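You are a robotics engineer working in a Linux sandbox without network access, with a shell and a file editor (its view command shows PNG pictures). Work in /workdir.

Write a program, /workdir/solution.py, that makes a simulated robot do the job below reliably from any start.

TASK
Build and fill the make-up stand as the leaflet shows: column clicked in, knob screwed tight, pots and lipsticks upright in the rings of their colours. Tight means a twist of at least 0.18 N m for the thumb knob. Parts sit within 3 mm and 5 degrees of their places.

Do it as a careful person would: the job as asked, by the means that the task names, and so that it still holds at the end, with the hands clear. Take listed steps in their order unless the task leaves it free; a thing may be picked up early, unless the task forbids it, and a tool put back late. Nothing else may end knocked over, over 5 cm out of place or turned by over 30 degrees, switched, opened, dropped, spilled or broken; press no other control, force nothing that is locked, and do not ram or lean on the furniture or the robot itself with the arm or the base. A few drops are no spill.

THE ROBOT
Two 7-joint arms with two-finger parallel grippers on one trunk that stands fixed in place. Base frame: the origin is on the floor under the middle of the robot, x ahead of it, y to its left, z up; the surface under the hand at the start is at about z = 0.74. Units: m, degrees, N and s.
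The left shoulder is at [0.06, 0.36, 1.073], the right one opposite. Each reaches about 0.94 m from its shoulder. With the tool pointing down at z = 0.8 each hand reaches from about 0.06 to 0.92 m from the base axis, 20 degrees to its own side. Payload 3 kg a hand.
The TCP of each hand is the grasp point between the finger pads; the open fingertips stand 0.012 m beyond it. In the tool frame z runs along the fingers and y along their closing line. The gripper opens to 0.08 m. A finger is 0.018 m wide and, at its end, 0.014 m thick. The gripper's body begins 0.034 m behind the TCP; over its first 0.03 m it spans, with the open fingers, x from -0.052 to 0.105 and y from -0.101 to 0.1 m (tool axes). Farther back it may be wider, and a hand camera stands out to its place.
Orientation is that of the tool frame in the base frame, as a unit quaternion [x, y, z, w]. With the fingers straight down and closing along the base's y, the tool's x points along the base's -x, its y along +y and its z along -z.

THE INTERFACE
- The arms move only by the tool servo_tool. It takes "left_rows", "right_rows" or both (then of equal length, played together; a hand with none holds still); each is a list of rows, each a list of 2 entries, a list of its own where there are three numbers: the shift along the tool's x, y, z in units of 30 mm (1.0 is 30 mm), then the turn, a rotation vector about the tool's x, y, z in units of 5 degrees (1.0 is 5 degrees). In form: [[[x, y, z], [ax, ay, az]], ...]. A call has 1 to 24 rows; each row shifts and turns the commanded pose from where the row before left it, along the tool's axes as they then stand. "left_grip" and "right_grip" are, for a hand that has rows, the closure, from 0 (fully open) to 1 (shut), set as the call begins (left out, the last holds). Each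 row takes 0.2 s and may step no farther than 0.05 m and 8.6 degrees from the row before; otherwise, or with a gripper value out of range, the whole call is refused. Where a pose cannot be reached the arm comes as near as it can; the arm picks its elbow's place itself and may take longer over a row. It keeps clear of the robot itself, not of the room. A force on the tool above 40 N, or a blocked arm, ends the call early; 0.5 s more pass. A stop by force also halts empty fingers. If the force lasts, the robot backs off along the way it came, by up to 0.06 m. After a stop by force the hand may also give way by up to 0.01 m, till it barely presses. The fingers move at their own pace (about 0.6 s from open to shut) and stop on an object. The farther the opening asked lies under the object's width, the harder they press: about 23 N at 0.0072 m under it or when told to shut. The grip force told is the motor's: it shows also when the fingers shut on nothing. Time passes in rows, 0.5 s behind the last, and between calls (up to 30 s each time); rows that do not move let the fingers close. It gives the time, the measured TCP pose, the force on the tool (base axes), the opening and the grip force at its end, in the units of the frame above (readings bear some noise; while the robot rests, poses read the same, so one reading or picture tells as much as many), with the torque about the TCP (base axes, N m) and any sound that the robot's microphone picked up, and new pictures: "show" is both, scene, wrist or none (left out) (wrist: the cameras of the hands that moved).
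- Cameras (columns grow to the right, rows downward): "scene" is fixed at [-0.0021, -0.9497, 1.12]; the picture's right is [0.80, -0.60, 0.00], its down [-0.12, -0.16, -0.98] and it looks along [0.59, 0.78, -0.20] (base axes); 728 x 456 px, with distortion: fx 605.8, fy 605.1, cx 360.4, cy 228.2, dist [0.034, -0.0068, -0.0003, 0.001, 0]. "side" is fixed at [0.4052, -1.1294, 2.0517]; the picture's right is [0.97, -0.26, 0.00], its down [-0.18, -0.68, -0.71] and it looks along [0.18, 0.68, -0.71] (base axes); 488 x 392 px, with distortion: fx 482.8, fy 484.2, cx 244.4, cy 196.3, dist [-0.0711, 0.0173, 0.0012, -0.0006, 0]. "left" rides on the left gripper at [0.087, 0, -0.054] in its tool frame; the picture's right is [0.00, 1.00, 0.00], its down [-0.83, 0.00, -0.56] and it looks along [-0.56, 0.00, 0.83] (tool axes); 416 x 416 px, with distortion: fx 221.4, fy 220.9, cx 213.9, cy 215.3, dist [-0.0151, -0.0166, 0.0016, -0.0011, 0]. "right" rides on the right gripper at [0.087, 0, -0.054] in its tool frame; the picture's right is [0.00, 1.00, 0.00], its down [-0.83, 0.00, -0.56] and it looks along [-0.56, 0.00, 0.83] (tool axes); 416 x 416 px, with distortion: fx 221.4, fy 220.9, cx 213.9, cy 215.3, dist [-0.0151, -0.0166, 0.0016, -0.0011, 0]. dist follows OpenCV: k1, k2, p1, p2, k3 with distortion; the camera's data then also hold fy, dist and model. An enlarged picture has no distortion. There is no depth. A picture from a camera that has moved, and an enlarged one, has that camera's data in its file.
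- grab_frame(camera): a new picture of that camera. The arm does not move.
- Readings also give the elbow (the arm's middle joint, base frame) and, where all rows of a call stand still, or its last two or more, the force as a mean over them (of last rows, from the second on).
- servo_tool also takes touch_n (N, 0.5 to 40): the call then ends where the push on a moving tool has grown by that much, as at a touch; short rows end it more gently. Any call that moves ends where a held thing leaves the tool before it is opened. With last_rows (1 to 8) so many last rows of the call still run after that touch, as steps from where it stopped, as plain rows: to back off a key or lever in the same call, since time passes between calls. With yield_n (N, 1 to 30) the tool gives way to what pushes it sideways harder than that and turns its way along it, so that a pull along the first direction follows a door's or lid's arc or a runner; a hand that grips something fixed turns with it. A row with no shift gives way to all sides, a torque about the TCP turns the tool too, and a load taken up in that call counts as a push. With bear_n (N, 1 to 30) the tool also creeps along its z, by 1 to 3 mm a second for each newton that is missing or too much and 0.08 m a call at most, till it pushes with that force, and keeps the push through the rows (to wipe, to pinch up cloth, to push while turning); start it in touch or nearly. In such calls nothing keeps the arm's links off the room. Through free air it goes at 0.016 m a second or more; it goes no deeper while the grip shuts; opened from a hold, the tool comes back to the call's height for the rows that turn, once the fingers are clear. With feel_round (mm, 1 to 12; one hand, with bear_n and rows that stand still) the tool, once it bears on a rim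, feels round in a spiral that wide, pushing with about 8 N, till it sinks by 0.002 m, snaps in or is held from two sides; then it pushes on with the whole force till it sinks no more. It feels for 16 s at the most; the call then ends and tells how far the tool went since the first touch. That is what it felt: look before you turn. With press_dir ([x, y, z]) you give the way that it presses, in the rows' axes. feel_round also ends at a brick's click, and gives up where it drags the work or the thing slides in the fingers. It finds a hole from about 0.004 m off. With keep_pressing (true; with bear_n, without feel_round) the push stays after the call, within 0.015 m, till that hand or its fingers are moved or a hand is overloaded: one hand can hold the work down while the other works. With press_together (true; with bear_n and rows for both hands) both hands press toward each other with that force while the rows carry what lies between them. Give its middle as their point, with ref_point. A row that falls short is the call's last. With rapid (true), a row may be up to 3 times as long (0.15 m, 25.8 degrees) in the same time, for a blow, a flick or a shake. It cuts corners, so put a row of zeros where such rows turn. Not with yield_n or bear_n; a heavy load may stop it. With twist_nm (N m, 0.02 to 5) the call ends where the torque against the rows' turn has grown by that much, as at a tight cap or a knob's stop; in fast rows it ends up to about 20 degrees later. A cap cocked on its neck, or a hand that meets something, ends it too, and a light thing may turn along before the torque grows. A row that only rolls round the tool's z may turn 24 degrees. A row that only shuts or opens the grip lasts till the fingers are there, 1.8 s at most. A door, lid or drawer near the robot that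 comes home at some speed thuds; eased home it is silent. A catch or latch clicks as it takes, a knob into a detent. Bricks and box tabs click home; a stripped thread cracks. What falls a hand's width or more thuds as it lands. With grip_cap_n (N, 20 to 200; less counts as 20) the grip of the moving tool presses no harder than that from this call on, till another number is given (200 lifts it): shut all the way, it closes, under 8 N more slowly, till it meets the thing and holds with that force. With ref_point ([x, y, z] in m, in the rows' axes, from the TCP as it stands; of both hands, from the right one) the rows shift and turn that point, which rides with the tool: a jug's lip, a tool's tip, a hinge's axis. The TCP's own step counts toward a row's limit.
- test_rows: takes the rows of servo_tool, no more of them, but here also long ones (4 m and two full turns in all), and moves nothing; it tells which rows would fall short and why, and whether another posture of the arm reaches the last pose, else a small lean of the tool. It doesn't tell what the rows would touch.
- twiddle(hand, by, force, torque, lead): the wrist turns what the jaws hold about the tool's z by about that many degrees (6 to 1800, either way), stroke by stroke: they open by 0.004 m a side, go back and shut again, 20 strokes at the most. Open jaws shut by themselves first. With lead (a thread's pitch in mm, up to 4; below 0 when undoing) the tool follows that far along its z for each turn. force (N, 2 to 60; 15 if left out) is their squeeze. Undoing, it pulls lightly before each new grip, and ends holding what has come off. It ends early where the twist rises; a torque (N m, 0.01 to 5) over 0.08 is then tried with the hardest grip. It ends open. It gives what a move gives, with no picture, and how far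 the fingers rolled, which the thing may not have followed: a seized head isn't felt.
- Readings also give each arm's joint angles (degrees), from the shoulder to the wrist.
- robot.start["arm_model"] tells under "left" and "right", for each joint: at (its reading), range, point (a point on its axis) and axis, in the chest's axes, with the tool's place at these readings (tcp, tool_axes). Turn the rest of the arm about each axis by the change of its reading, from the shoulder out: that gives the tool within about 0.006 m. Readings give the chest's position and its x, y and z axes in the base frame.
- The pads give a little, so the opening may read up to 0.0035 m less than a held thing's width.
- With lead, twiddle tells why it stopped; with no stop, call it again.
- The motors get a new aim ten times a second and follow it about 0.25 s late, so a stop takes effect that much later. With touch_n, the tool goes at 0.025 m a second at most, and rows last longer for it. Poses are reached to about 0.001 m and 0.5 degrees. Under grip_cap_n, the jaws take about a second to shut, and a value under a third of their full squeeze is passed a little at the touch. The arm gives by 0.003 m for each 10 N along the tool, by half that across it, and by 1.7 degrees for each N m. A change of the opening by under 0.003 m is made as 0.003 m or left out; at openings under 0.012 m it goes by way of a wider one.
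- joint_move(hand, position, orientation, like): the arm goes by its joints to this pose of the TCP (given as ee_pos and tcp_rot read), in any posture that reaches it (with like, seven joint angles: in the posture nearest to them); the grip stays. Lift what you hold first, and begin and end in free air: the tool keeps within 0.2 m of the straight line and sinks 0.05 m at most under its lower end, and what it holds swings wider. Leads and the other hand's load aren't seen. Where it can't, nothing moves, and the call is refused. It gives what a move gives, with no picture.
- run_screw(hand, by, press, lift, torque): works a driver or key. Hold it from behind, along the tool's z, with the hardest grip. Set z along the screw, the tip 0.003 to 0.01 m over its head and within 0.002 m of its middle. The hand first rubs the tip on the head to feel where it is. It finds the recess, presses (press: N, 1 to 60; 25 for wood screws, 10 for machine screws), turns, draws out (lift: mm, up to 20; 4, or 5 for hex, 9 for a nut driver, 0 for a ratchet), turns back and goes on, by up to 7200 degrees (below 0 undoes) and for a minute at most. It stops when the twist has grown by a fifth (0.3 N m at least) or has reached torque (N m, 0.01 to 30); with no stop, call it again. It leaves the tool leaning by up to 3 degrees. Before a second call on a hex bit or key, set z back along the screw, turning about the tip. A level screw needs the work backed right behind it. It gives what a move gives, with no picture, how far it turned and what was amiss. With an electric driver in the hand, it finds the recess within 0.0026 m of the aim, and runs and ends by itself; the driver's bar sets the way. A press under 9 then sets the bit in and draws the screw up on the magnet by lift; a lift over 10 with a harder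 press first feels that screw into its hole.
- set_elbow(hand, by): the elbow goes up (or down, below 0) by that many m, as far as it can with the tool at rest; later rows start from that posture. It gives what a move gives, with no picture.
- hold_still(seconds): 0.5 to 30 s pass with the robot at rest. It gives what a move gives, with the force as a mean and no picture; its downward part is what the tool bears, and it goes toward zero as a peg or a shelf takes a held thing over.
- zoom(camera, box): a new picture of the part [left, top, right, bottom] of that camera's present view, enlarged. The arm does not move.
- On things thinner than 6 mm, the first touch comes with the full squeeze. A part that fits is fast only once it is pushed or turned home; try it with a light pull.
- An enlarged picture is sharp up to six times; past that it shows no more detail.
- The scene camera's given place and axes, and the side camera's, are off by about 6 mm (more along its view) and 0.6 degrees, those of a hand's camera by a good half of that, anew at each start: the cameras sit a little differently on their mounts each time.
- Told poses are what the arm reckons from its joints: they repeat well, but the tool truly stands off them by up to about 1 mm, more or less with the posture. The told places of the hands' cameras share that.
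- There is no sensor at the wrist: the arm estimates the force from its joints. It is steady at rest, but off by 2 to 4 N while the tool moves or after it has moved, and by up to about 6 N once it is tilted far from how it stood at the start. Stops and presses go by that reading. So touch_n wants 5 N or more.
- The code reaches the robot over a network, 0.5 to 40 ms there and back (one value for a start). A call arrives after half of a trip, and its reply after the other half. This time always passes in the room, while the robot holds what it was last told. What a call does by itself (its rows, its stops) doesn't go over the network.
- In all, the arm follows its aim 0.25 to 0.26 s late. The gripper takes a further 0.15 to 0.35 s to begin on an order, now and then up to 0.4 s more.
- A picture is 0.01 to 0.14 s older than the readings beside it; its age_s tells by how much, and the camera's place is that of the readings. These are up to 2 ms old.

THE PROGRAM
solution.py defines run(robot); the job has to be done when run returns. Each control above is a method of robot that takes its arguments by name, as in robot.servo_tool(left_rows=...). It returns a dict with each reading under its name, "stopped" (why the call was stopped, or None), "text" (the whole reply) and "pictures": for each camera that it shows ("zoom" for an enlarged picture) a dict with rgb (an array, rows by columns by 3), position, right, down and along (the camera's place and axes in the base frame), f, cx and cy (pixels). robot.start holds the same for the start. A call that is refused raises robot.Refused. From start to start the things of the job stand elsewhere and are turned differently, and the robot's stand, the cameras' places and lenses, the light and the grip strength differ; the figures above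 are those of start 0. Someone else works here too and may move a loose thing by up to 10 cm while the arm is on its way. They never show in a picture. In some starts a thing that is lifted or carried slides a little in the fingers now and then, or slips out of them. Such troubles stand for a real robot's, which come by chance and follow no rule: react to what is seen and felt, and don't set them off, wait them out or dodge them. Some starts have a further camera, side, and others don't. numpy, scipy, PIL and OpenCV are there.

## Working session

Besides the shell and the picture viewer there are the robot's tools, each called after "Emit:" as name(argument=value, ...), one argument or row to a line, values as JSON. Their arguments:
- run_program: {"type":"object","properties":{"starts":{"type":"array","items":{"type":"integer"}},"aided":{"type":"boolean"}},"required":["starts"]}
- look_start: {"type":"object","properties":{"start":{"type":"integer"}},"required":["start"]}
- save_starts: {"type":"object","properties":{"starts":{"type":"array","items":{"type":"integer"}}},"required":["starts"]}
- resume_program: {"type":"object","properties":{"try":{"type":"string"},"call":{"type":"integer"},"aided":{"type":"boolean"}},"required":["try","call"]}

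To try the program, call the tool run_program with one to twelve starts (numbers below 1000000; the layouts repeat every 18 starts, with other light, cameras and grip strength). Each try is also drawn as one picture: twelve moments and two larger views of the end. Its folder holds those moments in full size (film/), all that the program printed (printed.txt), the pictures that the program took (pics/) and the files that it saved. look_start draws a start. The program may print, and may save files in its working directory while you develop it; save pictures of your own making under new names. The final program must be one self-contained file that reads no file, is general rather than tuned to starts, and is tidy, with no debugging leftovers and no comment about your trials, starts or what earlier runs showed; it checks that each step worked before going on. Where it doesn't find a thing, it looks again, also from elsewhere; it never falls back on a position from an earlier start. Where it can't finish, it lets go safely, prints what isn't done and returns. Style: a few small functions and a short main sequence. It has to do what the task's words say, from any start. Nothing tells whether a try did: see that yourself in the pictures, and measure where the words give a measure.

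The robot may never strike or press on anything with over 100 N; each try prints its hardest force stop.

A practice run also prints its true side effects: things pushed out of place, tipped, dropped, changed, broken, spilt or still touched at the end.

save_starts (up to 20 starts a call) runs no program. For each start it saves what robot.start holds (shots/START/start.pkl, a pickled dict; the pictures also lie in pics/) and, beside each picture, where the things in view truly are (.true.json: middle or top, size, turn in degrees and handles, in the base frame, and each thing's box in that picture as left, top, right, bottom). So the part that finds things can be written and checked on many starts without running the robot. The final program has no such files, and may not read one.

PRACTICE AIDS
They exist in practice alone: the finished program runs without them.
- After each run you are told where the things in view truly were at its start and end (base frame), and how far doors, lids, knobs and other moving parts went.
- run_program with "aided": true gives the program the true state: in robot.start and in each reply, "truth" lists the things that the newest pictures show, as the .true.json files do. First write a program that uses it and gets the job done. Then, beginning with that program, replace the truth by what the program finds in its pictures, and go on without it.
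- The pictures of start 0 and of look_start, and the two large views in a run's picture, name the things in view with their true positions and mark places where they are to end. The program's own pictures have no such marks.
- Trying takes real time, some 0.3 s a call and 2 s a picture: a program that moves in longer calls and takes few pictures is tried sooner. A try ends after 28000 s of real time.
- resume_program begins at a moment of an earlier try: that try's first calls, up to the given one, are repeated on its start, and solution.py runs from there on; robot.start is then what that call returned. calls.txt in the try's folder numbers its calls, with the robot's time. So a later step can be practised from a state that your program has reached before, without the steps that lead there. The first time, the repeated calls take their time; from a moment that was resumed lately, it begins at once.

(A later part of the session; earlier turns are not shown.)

```bash
cd /workdir && cat src/e_scene.py
```

```text
# ---------------------------------------------------------------- the scene

@cache
def surface(kind):
    """Points all over a part, close enough that no piece of the hand slips between them."""
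    points = []
    for solid in kind.solids:
        points.append(solid.corners[::1 + len(solid.corners) // 100])
        if solid.planes is not None:
            low, high = solid.corners.min(0), solid.corners.max(0)
            grid = np.array(list(product(*(np.linspace(a, b, 2 * int((b - a) / (16 * MM)) + 3) for a, b in zip(low, high)))))
            points.append(grid[abs(solid.depth_outside(grid) + 3 * MM) < 3.1 * MM])
    return np.vstack(points)


def overlaps(thing, others):
    """Whether a thing would take up room that another one fills."""
    for other in [o for o in others if o.kind not in TRAYS]:
        points = apply(inv(other.pose) @ thing.pose, surface(thing.kind))
        depth = np.min([s.depth_outside(points) for s in other.kind.solids if s.planes is not None], axis=0)
        if (depth < 2 * MM).mean() > 0.06:
            return True
    return False


def clearance(tool, width, cloud):
    """The hand's least distance from a cloud of points."""
    boxes = (hand_boxes(width) * MM).astype(np.float32)
    local = (cloud - tool[:3, 3].astype(np.float32)) @ tool[:3, :3].astype(np.float32)
    local[:, 1] = abs(local[:, 1])
    local = local[(local[:, 2] < 0.025) & (local[:, 1] < 0.115) & (abs(local[:, 0] - 0.026) < 0.092)]
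    return norm(np.maximum(abs(local[:, None] - boxes.mean(2)) - np.ptp(boxes, axis=2) / 2, 0), axis=2).min(initial=1)


class Obstacles:
    """What a hand has to keep clear of: the things, the table top, and the wall at its left end."""

    def __init__(self, things, table, floor, near):
        cloud = np.vstack([[0, 0, 0]] + [apply(t.pose, surface(t.kind)) for t in things]).astype(np.float32)
        self.cloud, self.tree = cloud[norm(cloud[:, :2] - near[:2], axis=1) < 0.25], KDTree(cloud)
        self.front, self.wall, self.floor = table[:, 0].min(), table[:, 1].max() + 0.02, floor - 2 * MM

    def to_furniture(self, points):
        return np.minimum(np.maximum(points[..., 2] - self.floor, self.front - points[..., 0]), self.wall - points[..., 1])

    def gap(self, tool, balls, width):
        """How near hand and wrist come to anything."""
        gap = min(self.to_furniture(apply(tool, hand_points(width))).min(),
                  np.minimum(self.to_furniture(balls), self.tree.query(balls, distance_upper_bound=0.07)[0]).min() - WRIST_RADIUS)
        return min(gap, clearance(tool, width, self.cloud)) if gap > 0 else gap

    def best_place(self, hand, places, hold, opening):
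        """Of several poses of a part, the one that suits a hold best, and what that costs."""
        tools = places @ hold
        costs, balls, best = hand.strain(tools), hand.balls(tools), (np.inf, places[0])
        for k in np.argsort(costs):
            if costs[k] < best[0] and (gap := self.gap(tools[k], balls[k], opening)) > 2.5 * MM:
                best = min(best, (costs[k] + (max(12 * MM - gap, 0) / (4 * MM)) ** 2, places[k]), key=lambda pair: pair[0])
        return best

    def rise(self, hand, tools):
        """How far each tool pose has to rise for hand, wrist and load to pass well over everything."""
        relief = np.full(Survey.GRID.shape[:2], TABLE + (0.08 if hand.load else 0.22))
        np.maximum.at(relief, Survey.cells(self.tree.data), self.tree.data[:, 2])
        relief = maximum_filter(relief, 33) + 0.015
        bulk = np.vstack([hand_points(round(hand.width, 2))] + ([apply(inv(hand.hold), surface(hand.load.kind))] if hand.load else []))
        points = np.concatenate([[apply(T, bulk) for T in tools], hand.balls(tools) - [0, 0, WRIST_RADIUS]], axis=1)
        return (relief[Survey.cells(points)] - points[..., 2]).max(1).clip(0)


class Scene:
    """What is where: the loose things, the base, and the seats on it that are filled."""

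    def __init__(self):
        self.loose, self.base, self.filled, self.first_views = [], None, [], []
        self.table = np.ones(Survey.GRID.shape[:2], np.uint8)

    def place(self, seat):
        return self.base.pose @ seat.pose

    def open_seats(self, seats=SEATS):
        return [seat for seat in seats if seat not in self.filled]

    def things(self, but=None):
        built = [self.base] + [Thing(seat.kind, self.place(seat)) for seat in self.filled if seat is not but]
        return [t for t in built + self.loose if t and t is not but]

    def marks(self):
        """The parts by which the stand is measured."""
        built = [t for t in self.things() if t not in self.loose]
        return [t for t in built if t.kind is DECK] or [t for t in built if t.kind in (BASE, COLUMN)]

    def floor(self, point):
        """The height of the table or tray at a point."""
        in_tray = any((abs(apply(inv(t.pose), point)) < t.kind.solids[0].corners.max(0))[:2].all()
                      for t in self.loose if t.kind in TRAYS)
        return TRAY if in_tray else TABLE

    def obstacles(self, but, near=np.zeros(3)):
        return Obstacles(self.things(but), Survey.GRID[self.table > 0], self.floor(near), near)

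    def room(self, but, area):
        """For each cell of an area, how far it is to the nearest thing or edge."""
        free = area.copy()
        for thing in self.things(but):
            cv2.fillConvexPoly(free, cv2.convexHull(np.int32(Survey.cells(thing.corners())[::-1]).T.copy()), 0)
        return cv2.distanceTransform(free, cv2.DIST_L2, 5) * Survey.CELL

    def doubt(self, thing):
        """How unlikely a find is. A divider stands only in its tray; where one lies, there was no such outline at first."""
        stands = abs(thing.pose[2, 2]) > 0.9
        if thing.kind is not DIVIDER:
            return 0.08 * (not stands)
        if stands:
            return 0.5 * (self.floor(thing.middle()) == TABLE)
        return 0.6 * fit([replace(thing)], self.first_views, 0.5, 0, search=2 * MM)

    def find(self, survey, kind, count):
        """Adds up to so many loose things of a kind that the survey shows."""
        found = []
        for rest in kind.rests if count > 0 else []:
            for score, T in survey.guesses(kind, raised(rest, (TABLE + TRAY) / 2), 4 * count + 2):
                floor = TABLE if kind in TRAYS else self.floor(apply(T, kind.middle()))
                thing = Thing(kind, raised(T, floor - (TABLE + TRAY) / 2))
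                if score > 0.1 and not overlaps(thing, self.things()):
                    match = identify(thing, survey.views, self.things())
                    found += [(match + 0.4 * score - self.doubt(thing), thing)] * bool(match > SEEN)
        self.dbg = sorted(found, key=lambda pair: -pair[0])
        for _, thing in sorted(found, key=lambda pair: -pair[0]):
            if count and not overlaps(thing, self.things()):
                self.loose.append(thing)
                count -= 1

    def fit_stand(self, views, search=6 * MM):
        marks = self.marks()
        others = [t for t in self.things() if not any(t.kind is m.kind for m in marks) or t in self.loose]
        base = inv(marks[0].pose) @ self.base.pose
        match = fit(marks, views, (4, 4, 1), (0, 0, 4), others, search)
        self.base.pose = marks[0].pose @ base
        return match

    def find_stand(self, survey):
        """Finds the stand where it was last seen, or else wherever the survey shows it."""
        self.base = self.base or Thing(BASE, pose((0, 0, TABLE)) @ BASE.rests[0])
        last = self.base.pose
        if self.fit_stand(survey.views, 12 * MM) > 0.5:
            return
        mark, trials = self.marks()[0], []
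        for T in [last] + [T for _, T in survey.guesses(mark.kind, pose((0, 0, mark.pose[2, 3])), 3)]:
            like = min(T @ BASE.likes, key=lambda T: norm(T[:2, :2] - last[:2, :2]))
            self.base.pose = raised(like, TABLE + BASE_FLOOR * MM - T[2, 3])
            trials.append((self.fit_stand(survey.views, 10 * MM), self.base.pose))
        match, self.base.pose = max(trials, key=lambda trial: trial[0])
        if match < SEEN:
            raise Trouble('the stand is not to be seen')

    def inspect(self, seat, views):
        """Fits a part in or on its seat. Returns it, its match and whether it is right down."""
        trials = [Thing(seat.kind, raised(self.place(seat), height * MM)) for height in (0, 8, 16)]
        matches = [fit([trial], views, (0.7, 0.7, 4), (2, 2, 0), self.things(seat), 5 * MM) - 0.1 * (trial is not trials[0])
                   for trial in trials]
        thing = trials[np.argmax(matches)]
        return thing, max(matches), (thing.corners() - Thing(seat.kind, self.place(seat)).corners())[:, 2].max() < 5 * MM

    def check_seats(self, views):
        """Sees which seats of the present step are filled. A part that is not right down counts as loose."""
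        stage = next(stage for stage in STAGES if self.open_seats(stage))
        for seat in stage if len(stage) > 1 else []:
            thing, match, down = self.inspect(seat, views)
            there = match > (SEEN if seat in self.filled else 0.5)
            self.filled = [s for s in self.filled if s is not seat] + [seat] * bool(there and down)
            self.loose += [thing] * bool(there and not down)

    def update(self, survey):
        self.loose, self.table, self.first_views = [], survey.table, self.first_views or survey.views
        for kind in (*TRAYS, LEAFLET):
            self.find(survey, kind, 1)
        self.find_stand(survey)
        self.check_seats(survey.views)
        for kind in (DECK, COLUMN, KNOB, *POTS.values(), *STICKS.values(), DIVIDER):
            self.find(survey, kind, sum(s.kind is kind for s in self.open_seats()) - sum(t.kind is kind for t in self.loose))


# ---------------------------------------------------------------- the choice of holds

@cache
def grips_of(kind):
    """Those grips in which the open hand stays clear of the part itself."""
    return [g for g in kind.grips if clearance(g.approach, g.opening, surface(kind)) > 2 * MM]


@dataclass
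class Plan:
    cost: float
    hand: Hand
    thing: Thing
    grip: Grip
    start: np.ndarray                              # the pose of the thing in which the grip is meant
    goal: np.ndarray = None

    def landing(self, obstacles, hold):
        """The cost of putting the thing at its goal with a hold, and the best of its like poses there."""
        return obstacles.best_place(self.hand, self.goal @ self.thing.kind.likes, hold, self.grip.width + 12 * MM)


class Planner:
    def __init__(self, scene, hands):
        self.scene, self.hands, self.mishaps = scene, hands, Counter()

    def pickups(self, thing, rough=False):
        """The ways in which a hand can take a thing, cheapest first."""
        obstacles, plans = self.scene.obstacles(thing, thing.middle()), []
        for hand, grip in product(self.hands, [g for g in grips_of(thing.kind) if rough or not g.rough]):
            cost, start = obstacles.best_place(hand, thing.pose @ thing.kind.likes, grip.approach, grip.opening)
            if np.isfinite(cost):
                plans.append(Plan(cost + grip.cost + 3 * self.mishaps[grip], hand, thing, grip, start))
        return sorted(plans, key=lambda plan: plan.cost)

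    def complete(self, pickups, goal):
        """The cheapest of the pickups with which the thing can also be put at the goal, or None."""
        best, obstacles = None, pickups and self.scene.obstacles(pickups[0].thing, goal[:3, 3])
        for plan in pickups:
            if best and plan.cost > best.cost:
                break
            plan = replace(plan, goal=goal)
            plan.cost += plan.landing(obstacles, plan.grip.hold)[0]
            if plan.cost < (best.cost if best else np.inf):
                best = plan
        return best

    def free_places(self, thing, rest):
        """The poses in which a thing could rest on the bare table, and the cost of their narrowness.

        A flat divider has to overhang the front edge, where the fingers can take it by its faces.
        """
        area, spots = self.scene.table, Survey.GRID[::10, ::10].reshape(-1, 2)
        front, wall = Survey.GRID[area > 0][:, 0].min(), Survey.GRID[area > 0][:, 1].max()
        spots = spots[spots[:, 1] < wall - 0.16]
        yaws = range(0, 360, 20) if thing.kind.has_heading(rest) else [0]
        if thing.kind is DIVIDER:
            area, spots, yaws = np.ones_like(area), [(front + 0.01, y) for y in np.arange(-0.4, 0.4, 0.01)], (-105, -90, -75)
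        room, turned = self.scene.room(thing, area), [pose((0, 0, TABLE), yaw) @ rest for yaw in yaws]
        gaps = np.array([room[Survey.cells(np.array(spots)[:, None] + apply(T, surface(thing.kind)[::4])[:, :2])].min(1)
                         for T in turned])
        places = np.array([pose((*spots[j], 0)) @ turned[i] for i, j in np.argwhere(gaps > 0.02)]).reshape(-1, 4, 4)
        return places, 60 * np.maximum(0.07 - gaps[gaps > 0.02], 0)

    def staging(self, thing, goal, twice=False):
        """A plan that puts a thing down on the bare table, from where it can be taken for the goal; or None.

        With twice, it is enough that the thing can be put down once more from there.
        """
        kind, start, plans = thing.kind, thing.pose, []
        rest = kind.rests[int(twice and start[2, 2] < 0.9 and not kind.has_heading(pose()))]
        pickups, (places, narrow) = self.pickups(thing, rough=True)[:60], self.free_places(thing, rest)
        if not pickups or not len(places):
            return None
        obstacles, likes = self.scene.obstacles(thing, goal[:3, 3]), places[:, None] @ kind.likes[::1 + len(kind.likes) // 24]
        onward = [Plan(g.cost, hand, thing, g, None, goal) for hand in self.hands for g in grips_of(kind) if twice or not g.rough]
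        onward = onward if twice else [replace(p, cost=p.cost + p.landing(obstacles, p.grip.hold)[0]) for p in onward]
        guess = narrow + sum(np.min([p.cost + p.hand.strain(likes @ p.grip.hold).min(1) for p in options], axis=0)
                             for options in (pickups, onward))
        order = np.argsort(guess)[:np.isfinite(guess).sum()]
        for k in order[:140:7] if twice else order[:200]:
            firsts = [self.complete(pickups, places[k] @ pose(yaw=yaw)) for yaw in ((0, 90) if kind is COLUMN else (0,))]
            thing.pose = places[k]
            second = any(firsts) and (self.staging(thing, goal) if twice else self.complete(self.pickups(thing), goal))
            thing.pose = start
            plans += [replace(first, cost=first.cost + second.cost + narrow[k]) for first in firsts if first and second]
            if len(plans) >= (4 if twice else 12):
                break
        return min(plans, key=lambda plan: plan.cost, default=None)
```

```bash
cd /workdir && cat src/f_job.py
```

```text
# ---------------------------------------------------------------- the job

BASE_YAW = 57                                      # at this turn the left hand reaches all four grooves


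class Job:
    def __init__(self, robot):
        self.scene, self.surveys, self.grip = Scene(), 0, None
        self.hands = [Hand(robot, side, self.scene) for side in ('left', 'right')]
        self.planner = Planner(self.scene, self.hands)
        for hand in self.hands:
            hand.calibrate()

    def use(self, hand):
        for other in self.hands:
            if other is not hand:
                other.park()
        return hand

    def survey(self):
        """Looks over the whole table and finds the stand and all that is not built in yet."""
        self.surveys += 1
        self.scene.update(Survey([view for hand in self.hands for view in self.use(hand).survey(self.surveys - 1)]))

    def recover(self):
        self.planner.mishaps[self.grip] += 1
        self.grip = None
        for hand in self.hands:
            hand.let_go()

    def measure(self, hand, thing):
        """Measures a resting thing from where the hand is."""
        if identify(thing, [hand.look(thing.corners())], self.scene.things(thing)) < SEEN:
            raise Trouble(f'the {thing.kind.name} is not where it was')

    def measure_stand(self, hand):
        view = hand.look(np.vstack([t.corners() for t in self.scene.marks()]))
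        if self.scene.fit_stand([view]) < SEEN:
            raise Trouble('the stand is not where it was')
        return view

    def measure_load(self, hand, turns=(0,)):
        """Measures how the held part sits between the fingers, allowing for a slide."""
        load = hand.load
        hand.check_load()
        view, others, trials = hand.look(load.corners()), self.scene.things(load), []
        for yaw, (drop, slip, penalty) in product(turns, ((0, 2, 0), (0, 8, 0.04), (6, 3, 0.04), (12, 3, 0.04))):
            trial = Thing(load.kind, raised(load.pose, -drop * MM) @ pose(yaw=yaw))
            match = fit([trial], [view], (slip / 3, 0.3, slip), (0.5, slip, 0.5), others, 2 * slip * MM, hand.pose)
            trials.append((match - penalty, trial.pose))
        match, T = max(trials, key=lambda trial: trial[0])
        if match < SEEN:
            raise Trouble(f'the {load.kind.name} has shifted in the fingers')
        load.pose, hand.hold = T, inv(T) @ hand.pose

    def approach(self, plan):
        """Goes over a part and measures it. Returns whether it lies much as the plan has it."""
        hand, thing, before = self.use(plan.hand), plan.thing, plan.thing.pose
        self.grip = plan.grip
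        hand.set_width(plan.grip.opening)
        hand.travel(raised(standoff(plan.start @ plan.grip.approach), HOVER))
        self.measure(hand, thing)
        plan.start = thing.pose @ inv(before) @ plan.start
        return norm(turn_of(inv(before) @ thing.pose)) < 10

    def grasp(self, plan):
        hand, thing, grip = plan.hand, plan.thing, plan.grip
        tool = plan.start @ grip.approach
        hand.move(raised(standoff(tool), HOVER * 0.75))
        if hand.lower(standoff(tool), 0) > (5 if grip.rough else 2.5) * MM:
            raise Trouble(f'something is in the way to the {thing.kind.name}')
        if norm(standoff(tool) - tool) and hand.move(tool, 2 * MM, touch_n=7):
            raise Trouble(f'the fingers do not get round the {thing.kind.name}')
        hand.set_width(0)
        if not -3.5 * MM < hand.width - grip.width < (14 if grip.rough else 1.5) * MM:
            raise Trouble(f'the fingers missed the {thing.kind.name}')
        hand.load, hand.hold, hand.origin = thing, grip.hold, hand.pose @ inv(grip.hold)
        hand.held_width, hand.sounds = min(hand.width, grip.width), ''

    def take(self, plan):
        """Picks a part up. Returns the turn, among its like poses, in which it can be put at its goal."""
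        hand, kind = plan.hand, plan.thing.kind
        self.grasp(plan)
        hand.lift()
        hand.check_load()
        if not plan.grip.rough:
            self.measure_load(hand, (0, 90) if kind is COLUMN else (0,))
        cost, end = plan.landing(self.scene.obstacles(plan.thing, plan.goal[:3, 3]), hand.hold)
        if not np.isfinite(cost):
            raise Trouble(f'the {kind.name} sits badly in the hand')
        return inv(plan.goal) @ end

    def draw_base(self):
        """Slides the empty base by its rim to where both hands can work on it."""
        scene, base = self.scene, self.scene.base
        spots = Survey.GRID[scene.room(base, scene.table) > BASE_RADIUS * MM + 0.012]
        if scene.filled or not len(spots):
            return
        far = np.max([norm(spots - hand.shoulder[:2], axis=1) for hand in self.hands], axis=0)
        yaw = heading(base.pose[:3, 0])
        there = pose((*spots[far.argmin()], base.pose[2, 3]), yaw + (BASE_YAW - yaw + 45) % 90 - 45)
        obstacles = scene.obstacles(base, there[:3, 3])
        for plan in self.planner.pickups(base) if norm(there[:3, 3] - base.pose[:3, 3]) > 0.04 else []:
            hand, goal = plan.hand, there @ inv(base.pose) @ plan.start
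            if obstacles.best_place(hand, goal[None], plan.grip.hold, plan.grip.opening)[0] < 6 and self.approach(plan):
                self.grasp(plan)
                stopped = hand.move(goal @ inv(plan.start) @ hand.pose, 6 * MM)
                hand.release()
                if stopped:
                    raise Trouble('the base did not slide')
                self.measure_stand(hand)
                return

    def nudge(self, thing):
        """Draws one end of a lying part nearer, with the shut fingertips pressed on its top."""
        ends = apply(thing.pose, box([0], [0], (14, thing.kind.solids[0].corners[:, 2].max() / MM - 14)))
        hand, end = min(product(self.hands, ends), key=lambda pair: norm(pair[0].shoulder - pair[1]))
        bearing = heading(hand.shoulder - end)
        tool = pose((*end[:2], thing.corners()[:, 2].max() + 15 * MM), bearing) @ pose(pitch=220)
        if abs(thing.pose[2, 2]) > 0.5 or not np.isfinite(hand.strain(tool)):
            raise Trouble(f'the {thing.kind.name} is out of reach')
        self.use(hand).set_width(0)
        hand.travel(raised(tool, 0.05))
        before = thing.middle()
        self.measure(hand, thing)
        hand.lower(pose(thing.middle() - before) @ tool, 6 * MM, 9)
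        hand.move(pose(polar(0.03, bearing, -1 * MM)) @ hand.pose, 3 * MM)
        hand.lift()
        self.survey()

    def restage(self, thing, seat):
        """Brings a part to a free spot from which it can be taken in the way its seat needs."""
        goal = self.scene.place(seat)
        plan = self.planner.staging(thing, goal) or self.planner.staging(thing, goal, twice=True)
        if not plan:
            self.nudge(thing)
        elif self.approach(plan):
            hand, place = plan.hand, plan.goal @ self.take(plan)
            hand.travel(raised(place @ hand.hold, 0.03))
            if not thing.kind.has_heading(place):
                self.measure_load(hand)
            hand.lower(place @ hand.hold, slowly=0.015)
            hand.release()
            thing.pose = place

    def align(self, hand, seat, tool):
        """Brings the held part exactly over its seat."""
        self.measure_stand(hand)
        hand.settle(tool(seat.depth + 8 * MM))
        self.measure_load(hand)
        if seat.kind is not DECK:
            self.measure_stand(hand)
        hand.settle(tool(seat.depth + 2 * MM))

    def slot(self, hand, seat, tool):
        """Slides a divider down the column's groove, pressed into it so that it passes inside the rim."""
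        if hand.lower(tool(seat.depth - 8 * MM), 0, 5, 0.1) > 2 * MM:
            return False
        self.measure_load(hand)
        if hand.load.corners()[:, 2].max() > self.scene.place(seat)[2, 3] + seat.depth + 67 * MM:
            return False
        hand.lower(tool(26 * MM), 0, 5)
        for yaw in (0, 1.2, -1.2, 2.4, -2.4):
            snug = pose((-52 * MM, 0, 0), yaw) @ pose((9 * MM, 0, 0), pitch=1.5) @ pose((40 * MM, 0, 0))
            hand.move(tool(26 * MM, snug), 1.5 * MM)
            if hand.lower(tool(0, snug), 4 * MM, 5, 0.1) < 12 * MM:
                break
        return hand.lower(tool(0, snug), 2 * MM, 8, 0.1) < 2 * MM

    def insert(self, plan, seat):
        """Takes a part and puts it in its seat, steering by the hand's camera and by touch."""
        turn, hand, scene = self.take(plan), plan.hand, self.scene

        def tool(height=0.0, offset=pose()):
            return raised(scene.place(seat) @ offset @ turn, height) @ hand.hold

        for attempt in range(3):
            aside = pose((-0.08 if seat.kind is DECK else 0, 0, 0))
            (hand.settle if attempt else hand.travel)(tool(seat.depth + 0.03) @ aside)
            self.align(hand, seat, tool)
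            if self.slot(hand, seat, tool) if seat.kind is DIVIDER else hand.sink(tool(seat.play - 2 * MM)):
                break
            self.measure_load(hand)
            if plan.thing.corners()[:, 2].max() < Thing(seat.kind, scene.place(seat)).corners()[:, 2].max() + seat.play:
                break
            hand.lift(tool(seat.depth + 0.03)[2, 3] - hand.pose[2, 3])
        else:
            raise Trouble(f'the {seat.kind.name} does not go in')
        hand.check_load()
        if seat.kind is COLUMN:
            hand.click()
        if seat.kind is KNOB:
            hand.screw(tool()[2, 3])
        hand.release()
        scene.loose.remove(plan.thing)
        scene.filled.append(seat)

    def confirm(self, hand, seat):
        """Checks from above that a part that was let go sits right down in its seat."""
        _, match, down = self.scene.inspect(seat, [self.measure_stand(hand)])
        if match < SEEN or not down:
            self.scene.filled.remove(seat)
            raise Trouble(f'the {seat.kind.name} is not in its seat')

    def fill(self, stage):
        """Fits the parts of one step of the leaflet, the easiest first."""
        scene, planner = self.scene, self.planner
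        for _ in range(3 * len(stage) + 5):
            seats = scene.open_seats(stage)
            if not seats:
                return
            parts = [t for t in scene.loose if any(t.kind is seat.kind for seat in seats)]
            if not parts:
                raise Trouble(f'the {seats[0].kind.name} is not to be seen')
            plans = [(plan, seat) for thing in parts for pickups in [planner.pickups(thing)] for seat in seats
                     if seat.kind is thing.kind and (plan := planner.complete(pickups, scene.place(seat)))]
            plan, seat = min(plans, key=lambda pair: pair[0].cost, default=(None, None))
            if not plan:
                self.restage(parts[0], next(seat for seat in seats if seat.kind is parts[0].kind))
            elif self.approach(plan):
                self.insert(plan, seat)
                if len(stage) > 1:
                    self.confirm(plan.hand, seat)
        raise Trouble(f'the {seats[0].kind.name} cannot be taken as its seat needs')


def run(robot):
    job = Job(robot)
    for _ in range(12):
        try:
            job.survey()
            job.draw_base()
            for stage in STAGES:
                job.fill(stage)
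            break
        except Trouble as trouble:
            print(f'Looking again: {trouble}.')
            job.recover()
    for hand in job.hands:
        with suppress(Trouble):
            hand.park()
    left = ', '.join(seat.kind.name for seat in job.scene.open_seats())
    print(f'Not done: {left}.' if left else 'The stand is built and filled.')
```

View /workdir/start0/pics/000_side.png

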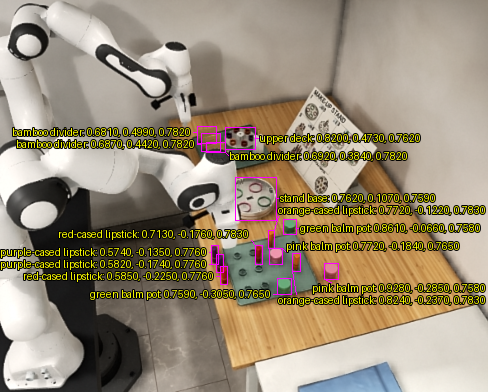

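```bash
cd /workdir && cat hook.py tr.py dv.py full.py build.sh; ls runs; ls runs/020_start129 | head -30
```

```text
# dev instrumentation: logs calls and fits to log.txt, overlays to fit_NNN.png, state to state_NNN.pkl
import sys,pickle,traceback,time,re,numpy as np,cv2
import sol
from sol import *
from dv import overlay,KINDS
from PIL import Image
FZ=[0]; EL=[0]; LOG=open('log.txt','w',buffering=1); N=[0]; JOB=[None]
def log(*a): print('[%d]'%N[0],*a,file=LOG)
def f1(v,k=1): return '('+' '.join('%.1f'%x for x in np.ravel(v)*k)+')'
class Spy:
    def __init__(s,r): s.r=r; s.start=r.start; s.Refused=r.Refused
    def __getattr__(s,n):
        def call(**k):
            N[0]+=1; rep=getattr(s.r,n)(**k)
            if n in('zoom','grab_frame','test_rows'): return rep
            h=k.get('hand') or ('left' if 'left_rows' in k else 'right')
            o={a:b for a,b in k.items() if 'rows' not in a}
            FZ[0]=rep[h+'_force'][2]; EL[0]=max(EL[0],rep['left_elbow'][1])
            extra=[l for l in rep['text'].split('\n') if not re.match(r'(left|right)[_ ]|time|chest',l) and l.strip()]
            txt=' '.join(l for l in extra if not l.startswith('stopped')); st=rep['stopped'] or ''; touch='changed by as much' in st
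            st='touch' if touch else re.sub(r'stopped in row \d+ \(\w+ hand\): |; the commanded.*','',st)
            if n!='servo_tool' or (st and not touch) or txt or set(o)-{'touch_n',h+'_grip'}: log('  ',n[:5],h[0],' '.join('%s=%s'%(a[:5],b) for a,b in o.items() if a not in('hand','press_dir')),f1(rep[h+'_ee_pos'],1000),'F',f1(rep[h+'_force']),'w%.1f'%(1000*rep[h+'_grip_width']),st[:200],txt[:500])
            return rep
        return call
_fit=sol.fit; FITS=[]
def fitlog(group,views,*a,**k):
    b=group[0].pose.copy(); m=_fit(group,views,*a,**k)
    if len(views)==1 and group[0].kind.name!='pads': FITS.append((m,b,[replace(t) for t in group],views[0],[replace(o) for o in (a[2] if len(a)>2 else []) if o not in group],a[4] if len(a)>4 else None))
    return m
sol.fit=fitlog
def report(tag,final=None):
    if not FITS: return
    best=max(FITS,key=lambda f:f[0]) if final is None else min(FITS,key=lambda f:norm(f[2][0].pose-final))
    m,_,group,v,others,F=best; b=FITS[0][1]; name=group[0].kind.name.split()[-1]
    G=pose(b[:3,3]) if F is None else F; D=inv(G)@group[0].pose@inv(b)@G
    log(tag,name,'m%.2f'%m,f1(D[:3,3],1000),f1(turn_of(D)),'' if F is not None else 'at '+f1(group[0].pose[:3,3],1000),'' if best is FITS[0] else '#%d (m0 %.2f)'%([f is best for f in FITS].index(True),FITS[0][0]))
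    Image.fromarray(overlay(v,group,1,others)).save('fit_%03d_%s.jpg'%(N[0],name),quality=88)
    pickle.dump(dict(rgb=(v.rgb*200).clip(0,255).astype('u1'),camera=v.camera,f=v.f,middle=v.middle,before=b,after=[(KINDS.index(t.kind),t.pose) for t in group],others=[(KINDS.index(t.kind),t.pose) for t in others],tool=v.screens[0].pose,width=[h.width for h in JOB[0].hands]),open('fit_%03d_%s.pkl'%(N[0],name),'wb'))
    FITS.clear()
def dump(job):
    sc=job.scene
    pickle.dump(dict(loose=[(KINDS.index(t.kind),t.pose) for t in sc.loose],base=sc.base.pose,table=sc.table,filled=[SEATS.index(s) for s in sc.filled],hands=[(h.mount,h.gain) for h in job.hands]),open('state_%03d.pkl'%N[0],'wb'))
def load(robot,f):
    d=pickle.load(open(f,'rb')); job=Job.__new__(Job)
    c=Hand.calibrate; Hand.calibrate=lambda s:None; job.__init__(robot); Hand.calibrate=c
    sc=job.scene; sc.loose=[Thing(KINDS[k],T) for k,T in d['loose']]; sc.table=d['table']; sc.base=Thing(BASE,d['base']); sc.filled=[SEATS[i] for i in d['filled']]
    for h,(m,g) in zip(job.hands,d['hands']): h.mount,h.gain=m,g
    N[0]=int(f.split('_')[-1][:-4]); return job
def wrap(cls,name,before=None,after=None):
    f=getattr(cls,name)
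    def g(s,*a,**k):
        if before: before(s,*a,**k)
        r=f(s,*a,**k)
        if after: after(s,r,*a,**k)
        return r
    setattr(cls,name,g)
def pd(p):
    T=p.start@p.grip.approach
    return '%s %s cost %.1f tilt %.0f dir %.0f cam %.0f reach %.3f at %s'%(p.thing.kind.name,p.hand.side,p.cost,np.degrees(np.arccos(min(1,-T[2,2]))),heading(T[:3,2]),heading(T[:3,0]),p.hand.reach(T),f1(T[:3,3],1000))
wrap(Job,'__init__',lambda s,r:JOB.__setitem__(0,s))
wrap(Job,'approach',lambda s,p,*a,**k:(log('GRASP',pd(p)),dump(s)))
wrap(Hand,'lower',None,lambda s,r,*a,**k:log('lower %.1f'%(1000*r),f1(s.pose[:2,3]-a[0][:2,3],1000),'Fz %.0f'%FZ[0]))
def keep(s,vs):
    V=[]
    for v in vs: w=View.__new__(View); w.__dict__.update(v.__dict__); w.maps={}; V.append(w)
    pickle.dump(V,open('views_%03d.pkl'%N[0],'wb'))
wrap(Survey,'__init__',keep)
wrap(Trouble,'__init__',lambda s,*a:(report('failed'),log('TROUBLE',*a,'elbow y %.3f'%EL[0])))
wrap(Job,'measure',None,lambda s,r,h,t:report('fit',t.pose))
wrap(Job,'measure_stand',None,lambda s,r,h:report('fit'))
wrap(Job,'measure_load',None,lambda s,r,h,*a:report('held',h.load.pose))
wrap(Scene,'inspect',None,lambda s,r,seat,v:report('seat',r[0].pose) if len(v)==1 else log('survey seat',seat.kind.name,'m%.2f'%r[1],r[2],f1(r[0].pose[:3,3]-s.place(seat)[:3,3],1000)))
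wrap(Job,'survey',None,lambda s,r:(dump(s),log('SURVEY',len(s.scene.loose),'loose',len(s.scene.filled),'filled; down:',[(t.kind.name,f1(t.middle(),1000)) for t in s.scene.loose if t.pose[2,2]<.9])))
wrap(Job,'nudge',lambda s,t:log('NUDGE',t.kind.name))
# short account of logs: troubles with what led to them
import sys,glob,re
n=int(sys.argv[2]) if len(sys.argv)>2 else 0
for d in sorted(glob.glob('runs/%s*'%sys.argv[1]),key=lambda d:int(d.split('start')[1])):
    L=open(d+'/log.txt').read().split('\n'); s=int(d.split('start')[1]); g=''
    try: last=open(d+'/printed.txt').read().strip().split('\n')[-1][:90]
    except: last='?'
    print('==',s,'L%d'%(s%18),'grasps',sum('GRASP' in l for l in L),'feel',sum('feel_=' in l for l in L),last)
    for i,l in enumerate(L):
        if 'GRASP' in l: g=l
        if 'TROUBLE' in l:
            print('  ',re.sub(r' (cost|dir|cam|reach) \S+','',g)[:70].replace('GRASP ',''),'->',l.replace('TROUBLE ','')[:110])
            for k in range(max(0,i-n),i): print('        ',L[k][:170])
# dev helpers for sol.py
import numpy as np, cv2, pickle, truth, time
from PIL import Image
import sol
from sol import *
np.set_printoptions(suppress=True,linewidth=200,precision=2)
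def overlay(v,things,sc=1,others=()):
    im=cv2.resize((v.rgb.clip(0,1)*255).astype('u1'),None,fx=sc,fy=sc,interpolation=cv2.INTER_CUBIC)
    for t in things:
        for s in t.kind.solids:
            if not s.colour: continue
            P,n=v.outline(t,s,list(things)+list(others))
            for u in (v.project(P)[0]+.5)*sc-.5: cv2.circle(im,tuple(np.round(u*16).astype(int).tolist()),8,(0,255,255),-1,cv2.LINE_AA,4)
    return im
def sheet(ims,cols,f='v/a.png'):
    ims=list(ims)+[ims[0]*0]*(-len(ims)%cols)
    Image.fromarray(np.vstack([np.hstack(ims[i:i+cols]) for i in range(0,len(ims),cols)])).save(f)
def told(p):
    T=np.eye(4); u,_,vt=np.linalg.svd(np.array([p['right'],p['down'],p['along']]).T); T[:3,:3]=u@vt; T[:3,3]=p['position']; return T
def T_true(s): return list({(t['name'],tuple(np.round(t['centre'],3))):t for t in truth.things(s)}.values())
class FakeRobot:
    start=pickle.load(open('/workdir/shots/0/start.pkl','rb'))
COUNTS=[(TRAYS[0],1),(TRAYS[1],1),(LEAFLET,1),(BASE,1),(DECK,1),(COLUMN,1),(KNOB,1),(DIVIDER,4)]+[(k,2) for k in [*POTS.values(),*STICKS.values()]]
def detect(vs):
    S=Survey(vs); sc=Scene(); sc.first_views=vs
    sc.log=[]
    for k,n in COUNTS[:7]+COUNTS[8:]+COUNTS[7:8]: sc.find(S,k,n); sc.log.append((k.name[:3],[q for q,t in sc.dbg if t in sc.loose][-1:]+[q for q,t in sc.dbg if t not in sc.loose and not overlaps(t,sc.loose)][:1]))
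    sc.table=S.table; return S,sc
def errs(sc,s):
    TT=T_true(s%18); out=[]
    for t in sc.loose:
        c=[np.array(x['centre'])-t.corners().min(0)/2-t.corners().max(0)/2 for x in TT if t.kind.name not in ('tray','leaflet') and all(w in x['name'] for w in t.kind.name.split())]
        if c: out.append(min(c,key=norm)*-1000)
    return np.array(out)
def topmap(S,sc):
    im=np.dstack([S.layer(c,TABLE)[S.PAD:-S.PAD,S.PAD:-S.PAD]*120 for c in('wood','tray','white')]).astype('u1').copy()
    for p in sc.obstacles(None).tree.data[1:]:
        i,j=((p[:2]-S.GRID[0,0])/S.CELL).astype(int)
        if 0<=i<im.shape[0] and 0<=j<im.shape[1]: im[i,j]=(255,255,int(np.clip((p[2]-.74)*3000,0,255)))
    return im[::-1,::-1]

def oldviews(s):
    from ortho import logof
    vs=[]
    for h in('left','right'):
        L=[p for p in logof(s) if p['hand']==h]; H=Hand(FakeRobot,h,None); q=[p for p in L if p['tag']=='finger']; H.width=q[0]['w']; q=iter(q)
        H.zoom=lambda points=None: next(q); H.calibrate()
        for k,p in enumerate([p for p in L if p['tag']=='survey'][:2][::-1]):
            H.pose=pose(p['p']); H.pose[:3,:3]=p['R']; H.zoom=lambda points=None:p
            if k==0: H.gain=H.look().balance()
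            vs.append(H.look())
    return vs
KINDS=[k for k,n in COUNTS]
def save(sc,f): pickle.dump(([(KINDS.index(t.kind),t.pose) for t in sc.loose],sc.table),open(f,'wb'))
def loadscene(s):
    sc=Scene(); L,sc.table=pickle.load(open(f'/workdir/v/scene{s}.pkl','rb')); sc.loose=[Thing(KINDS[n],T) for n,T in L]; return sc
def loadfit(f,side=0):
    d=pickle.load(open(f,'rb')); H=Hand(FakeRobot,'left',None); H.pose=d['tool']; H.width=d['width'][side] if len(d['width'])>1 else d['width'][0]
    H.zoom=lambda p=None:dict(rgb=d['rgb'],f=d['f'],cx=d['middle'][0],cy=d['middle'][1]); v=H.look()
    v.rgb=d['rgb'].astype('f4')/200; v.hsv=cv2.split(cv2.cvtColor(v.rgb,cv2.COLOR_RGB2HSV)); v.camera=d['camera']
    return v,[Thing(KINDS[k],T) for k,T in d['after']],[Thing(KINDS[k],T) for k,T in d['others']],d
def f1(v,k=1): return '('+' '.join('%5.1f'%x for x in np.ravel(v)*k)+')'
import sys; sys.path.insert(0,'/workdir')
import hook, sol
def run(robot):
    sol.run(hook.Spy(robot))
#!/bin/sh
cd /workdir && cat src/*.py > sol.py
002_start8
003_start0
005_start0
006_start0
006_start1
006_start2
006_start3
006_start4
006_start5
006_start6
006_start7
006_start8
007_start10
007_start11
007_start12
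007_start13
007_start14
007_start15
007_start16
007_start17
007_start9
008_start0
009_start0
010_start21
011_start23
012_start23
013_start23
014_start23
015_start23
016_start23
017_start23
018_start109
018_start110
018_start111
018_start112
018_start114
018_start115
018_start118
018_start120
018_start122
018_start123
019_start112
020_start127
020_start129
020_start130
020_start132
020_start133
020_start135
020_start136
020_start138
020_start140
020_start143
calls.txt
film
film.png
fit_026_base.jpg
fit_026_base.pkl
fit_035_base.jpg
fit_035_base.pkl
fit_061_base.jpg
fit_061_base.pkl
fit_071_base.jpg
fit_071_base.pkl
fit_075_column.jpg
fit_075_column.pkl
fit_1003_base.jpg
fit_1003_base.pkl
fit_1003_divider.jpg
fit_1003_divider.pkl
fit_1006_deck.jpg
fit_1006_deck.pkl
fit_1012_deck.jpg
fit_1012_deck.pkl
fit_1014_base.jpg
fit_1014_base.pkl
fit_1018_deck.jpg
fit_1018_deck.pkl
fit_101_column.jpg
fit_101_column.pkl
fit_1029_knob.jpg
fit_1029_knob.pkl
fit_1035_knob.jpg
```

```bash
cd /workdir && sed -n '/def align/,/def fill/p' src_018/f_job.py | head -120; grep -n "def sink" -A14 src_018/d_hand.py; grep -n "def route" -A40 src_018/d_hand.py; grep -n "DIVIDER = " -A10 src_018/b_parts.py
```

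```text
124:    def sink(self, goal):
125-        """Lowers the held part into a hole, feeling round where it catches. Returns whether it is down."""
126-        for _ in range(3):
127-            if self.lower(goal) < 2 * MM:
128-                return True
129-            self.check_load()
130-            self.follow([self.pose] * 2, bear_n=8, feel_round=4, press_dir=(-self.pose[2, :3]).tolist())
131-            goal = raised(self.pose, goal[2, 3] - self.pose[2, 3])
132-        return self.pose[2, 3] - goal[2, 3] < 2 * MM
133-
134-    def click(self):
135-        for force in (15, 26):
136-            self.lower(self.pose, 12 * MM, force)
137-            if 'snap' in self.sounds:
138-                return
182:    def route(self, goal, height):
183-        """Up, across with the fingers pointing down and the last joint inside its range, and down."""
184-        first, last = (raised(T, max(height - T[2, 3], 0)) for T in (self.pose, goal))
185-        yaw0, yaw1 = (middle + np.clip(turn, -WRIST_TURN, WRIST_TURN) for middle, turn in map(self.yaw, (first, last)))
186-        across = [pose(first[:3, 3] * (1 - s) + last[:3, 3] * s, yaw0 * (1 - s) + yaw1 * s) @ DOWN
187-                  for s in np.linspace(0, 1, 2 + int(abs(yaw1 - yaw0) / 80))]
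188-        return [self.within_reach(T) for T in (first, *across, last)] + [goal]
189-
190-    def travel(self, goal, height=TRAVEL):
191-        corners = [self.pose] + self.route(goal, height)
192-        stopped = self.follow([T for a, b in zip(corners, corners[1:]) if norm(a - b) > 0.002
193-                               for T in steps_between(a, b, 0.035, 8)] + [goal])
194-        self.check_load()
195-        if stopped or norm(self.pose[:3, 3] - goal[:3, 3]) > 0.015:
196-            raise Trouble(f'the {self.side} hand did not get there: {stopped}')
197-
198-    def park(self):
199-        rest = pose((0.45, 0.5 * self.sign, 1.08)) @ DOWN
200-        if norm(self.pose - rest) > 0.05:
201-            self.travel(rest)
202-
203-    def zoom(self, points=None):
204-        """A picture that frames the points, or a wide one."""
205-        frame = [28, 0, 388, 360]
206-        if points is not None:
207-            local = apply(inv(self.pose @ self.mount), points)
208-            uv = (local[:, :2] / np.maximum(local[:, 2:], 0.02) * 221 + 211).clip(0, 416)
209-            half = np.clip(np.ptp(uv, axis=0).max() / 2 * 1.12 + 12, 35, 208)
210-            middle = ((uv.min(0) + uv.max(0)) / 2).clip(half, 416 - half)
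211-            frame = [*(middle - half).tolist(), *(middle + half).tolist()]
212-        return self.robot.zoom(camera=self.side, box=frame)['pictures']['zoom']
213-
214-    def look(self, points=None):
215-        bulk = [Solid(box(x, np.array(y) * side, z)) for x, y, z in hand_boxes(self.width)[:3] for side in (1, -1)]
216-        bulk.append(Solid(box((-21, 21), (-102, 102), (-50, -35))))
217-        return View(self.zoom(points), self.pose @ self.mount, self.gain, [Thing(Kind('hand', bulk, 0), self.pose)])
218-
219-    def calibrate(self):
220-        """Finds how the camera truly sits on the hand, from the finger pads in its picture."""
221-        pads = Thing(pad_edges(self.width), pose())
222-        views = [View(self.zoom(apply(self.pose, box((-12, 12), (34 * side, 58 * side), (-10, 14)))), MOUNT, 1.0)
102:DIVIDER = Kind('divider', [Solid(slab(40, 2, 0, 0, 70), 'wood'), Solid(slab(40, 2, 0, 70), 'wood', False)], 2, [pose()],
103-               [(row, 'wood') for row in FACE] + [(box((-47, 47), (-7, 7), [4]), 'tray')]
104-               + [(box((-30, -15, 0, 15, 30), [0], [z]), 'edge') for z in (12, 73)]
105-               + [(box([x], [0], (15, 30, 45, 60)), 'edge') for x in (-40, 40)],
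106-               [(row, 'tray') for row in FACE],
107-               [Grip(63, 4, abs(x) / 10 + abs(pitch) / 15, pitch, x=x) for x in (0, 15, -15) for pitch in (0, 15, -15)])
108-
109-DECK = Kind('deck', [Solid(lathe((13.5, DECK_FLOOR), (13.5, 22), at=at), colour) for at, colour in STICK_RINGS]
110-            + [Solid(lathe((68, 0), (68, DECK_FLOOR))), Solid(lathe((16, DECK_FLOOR), (16, HUB_TOP))),
111-               Solid(lathe((68, DECK_FLOOR), sides=96), 'white', False),
112-               Solid(lathe((16, HUB_TOP)), 'white', False), Solid(lathe((4.5, HUB_TOP)), 'dark', False)],
```

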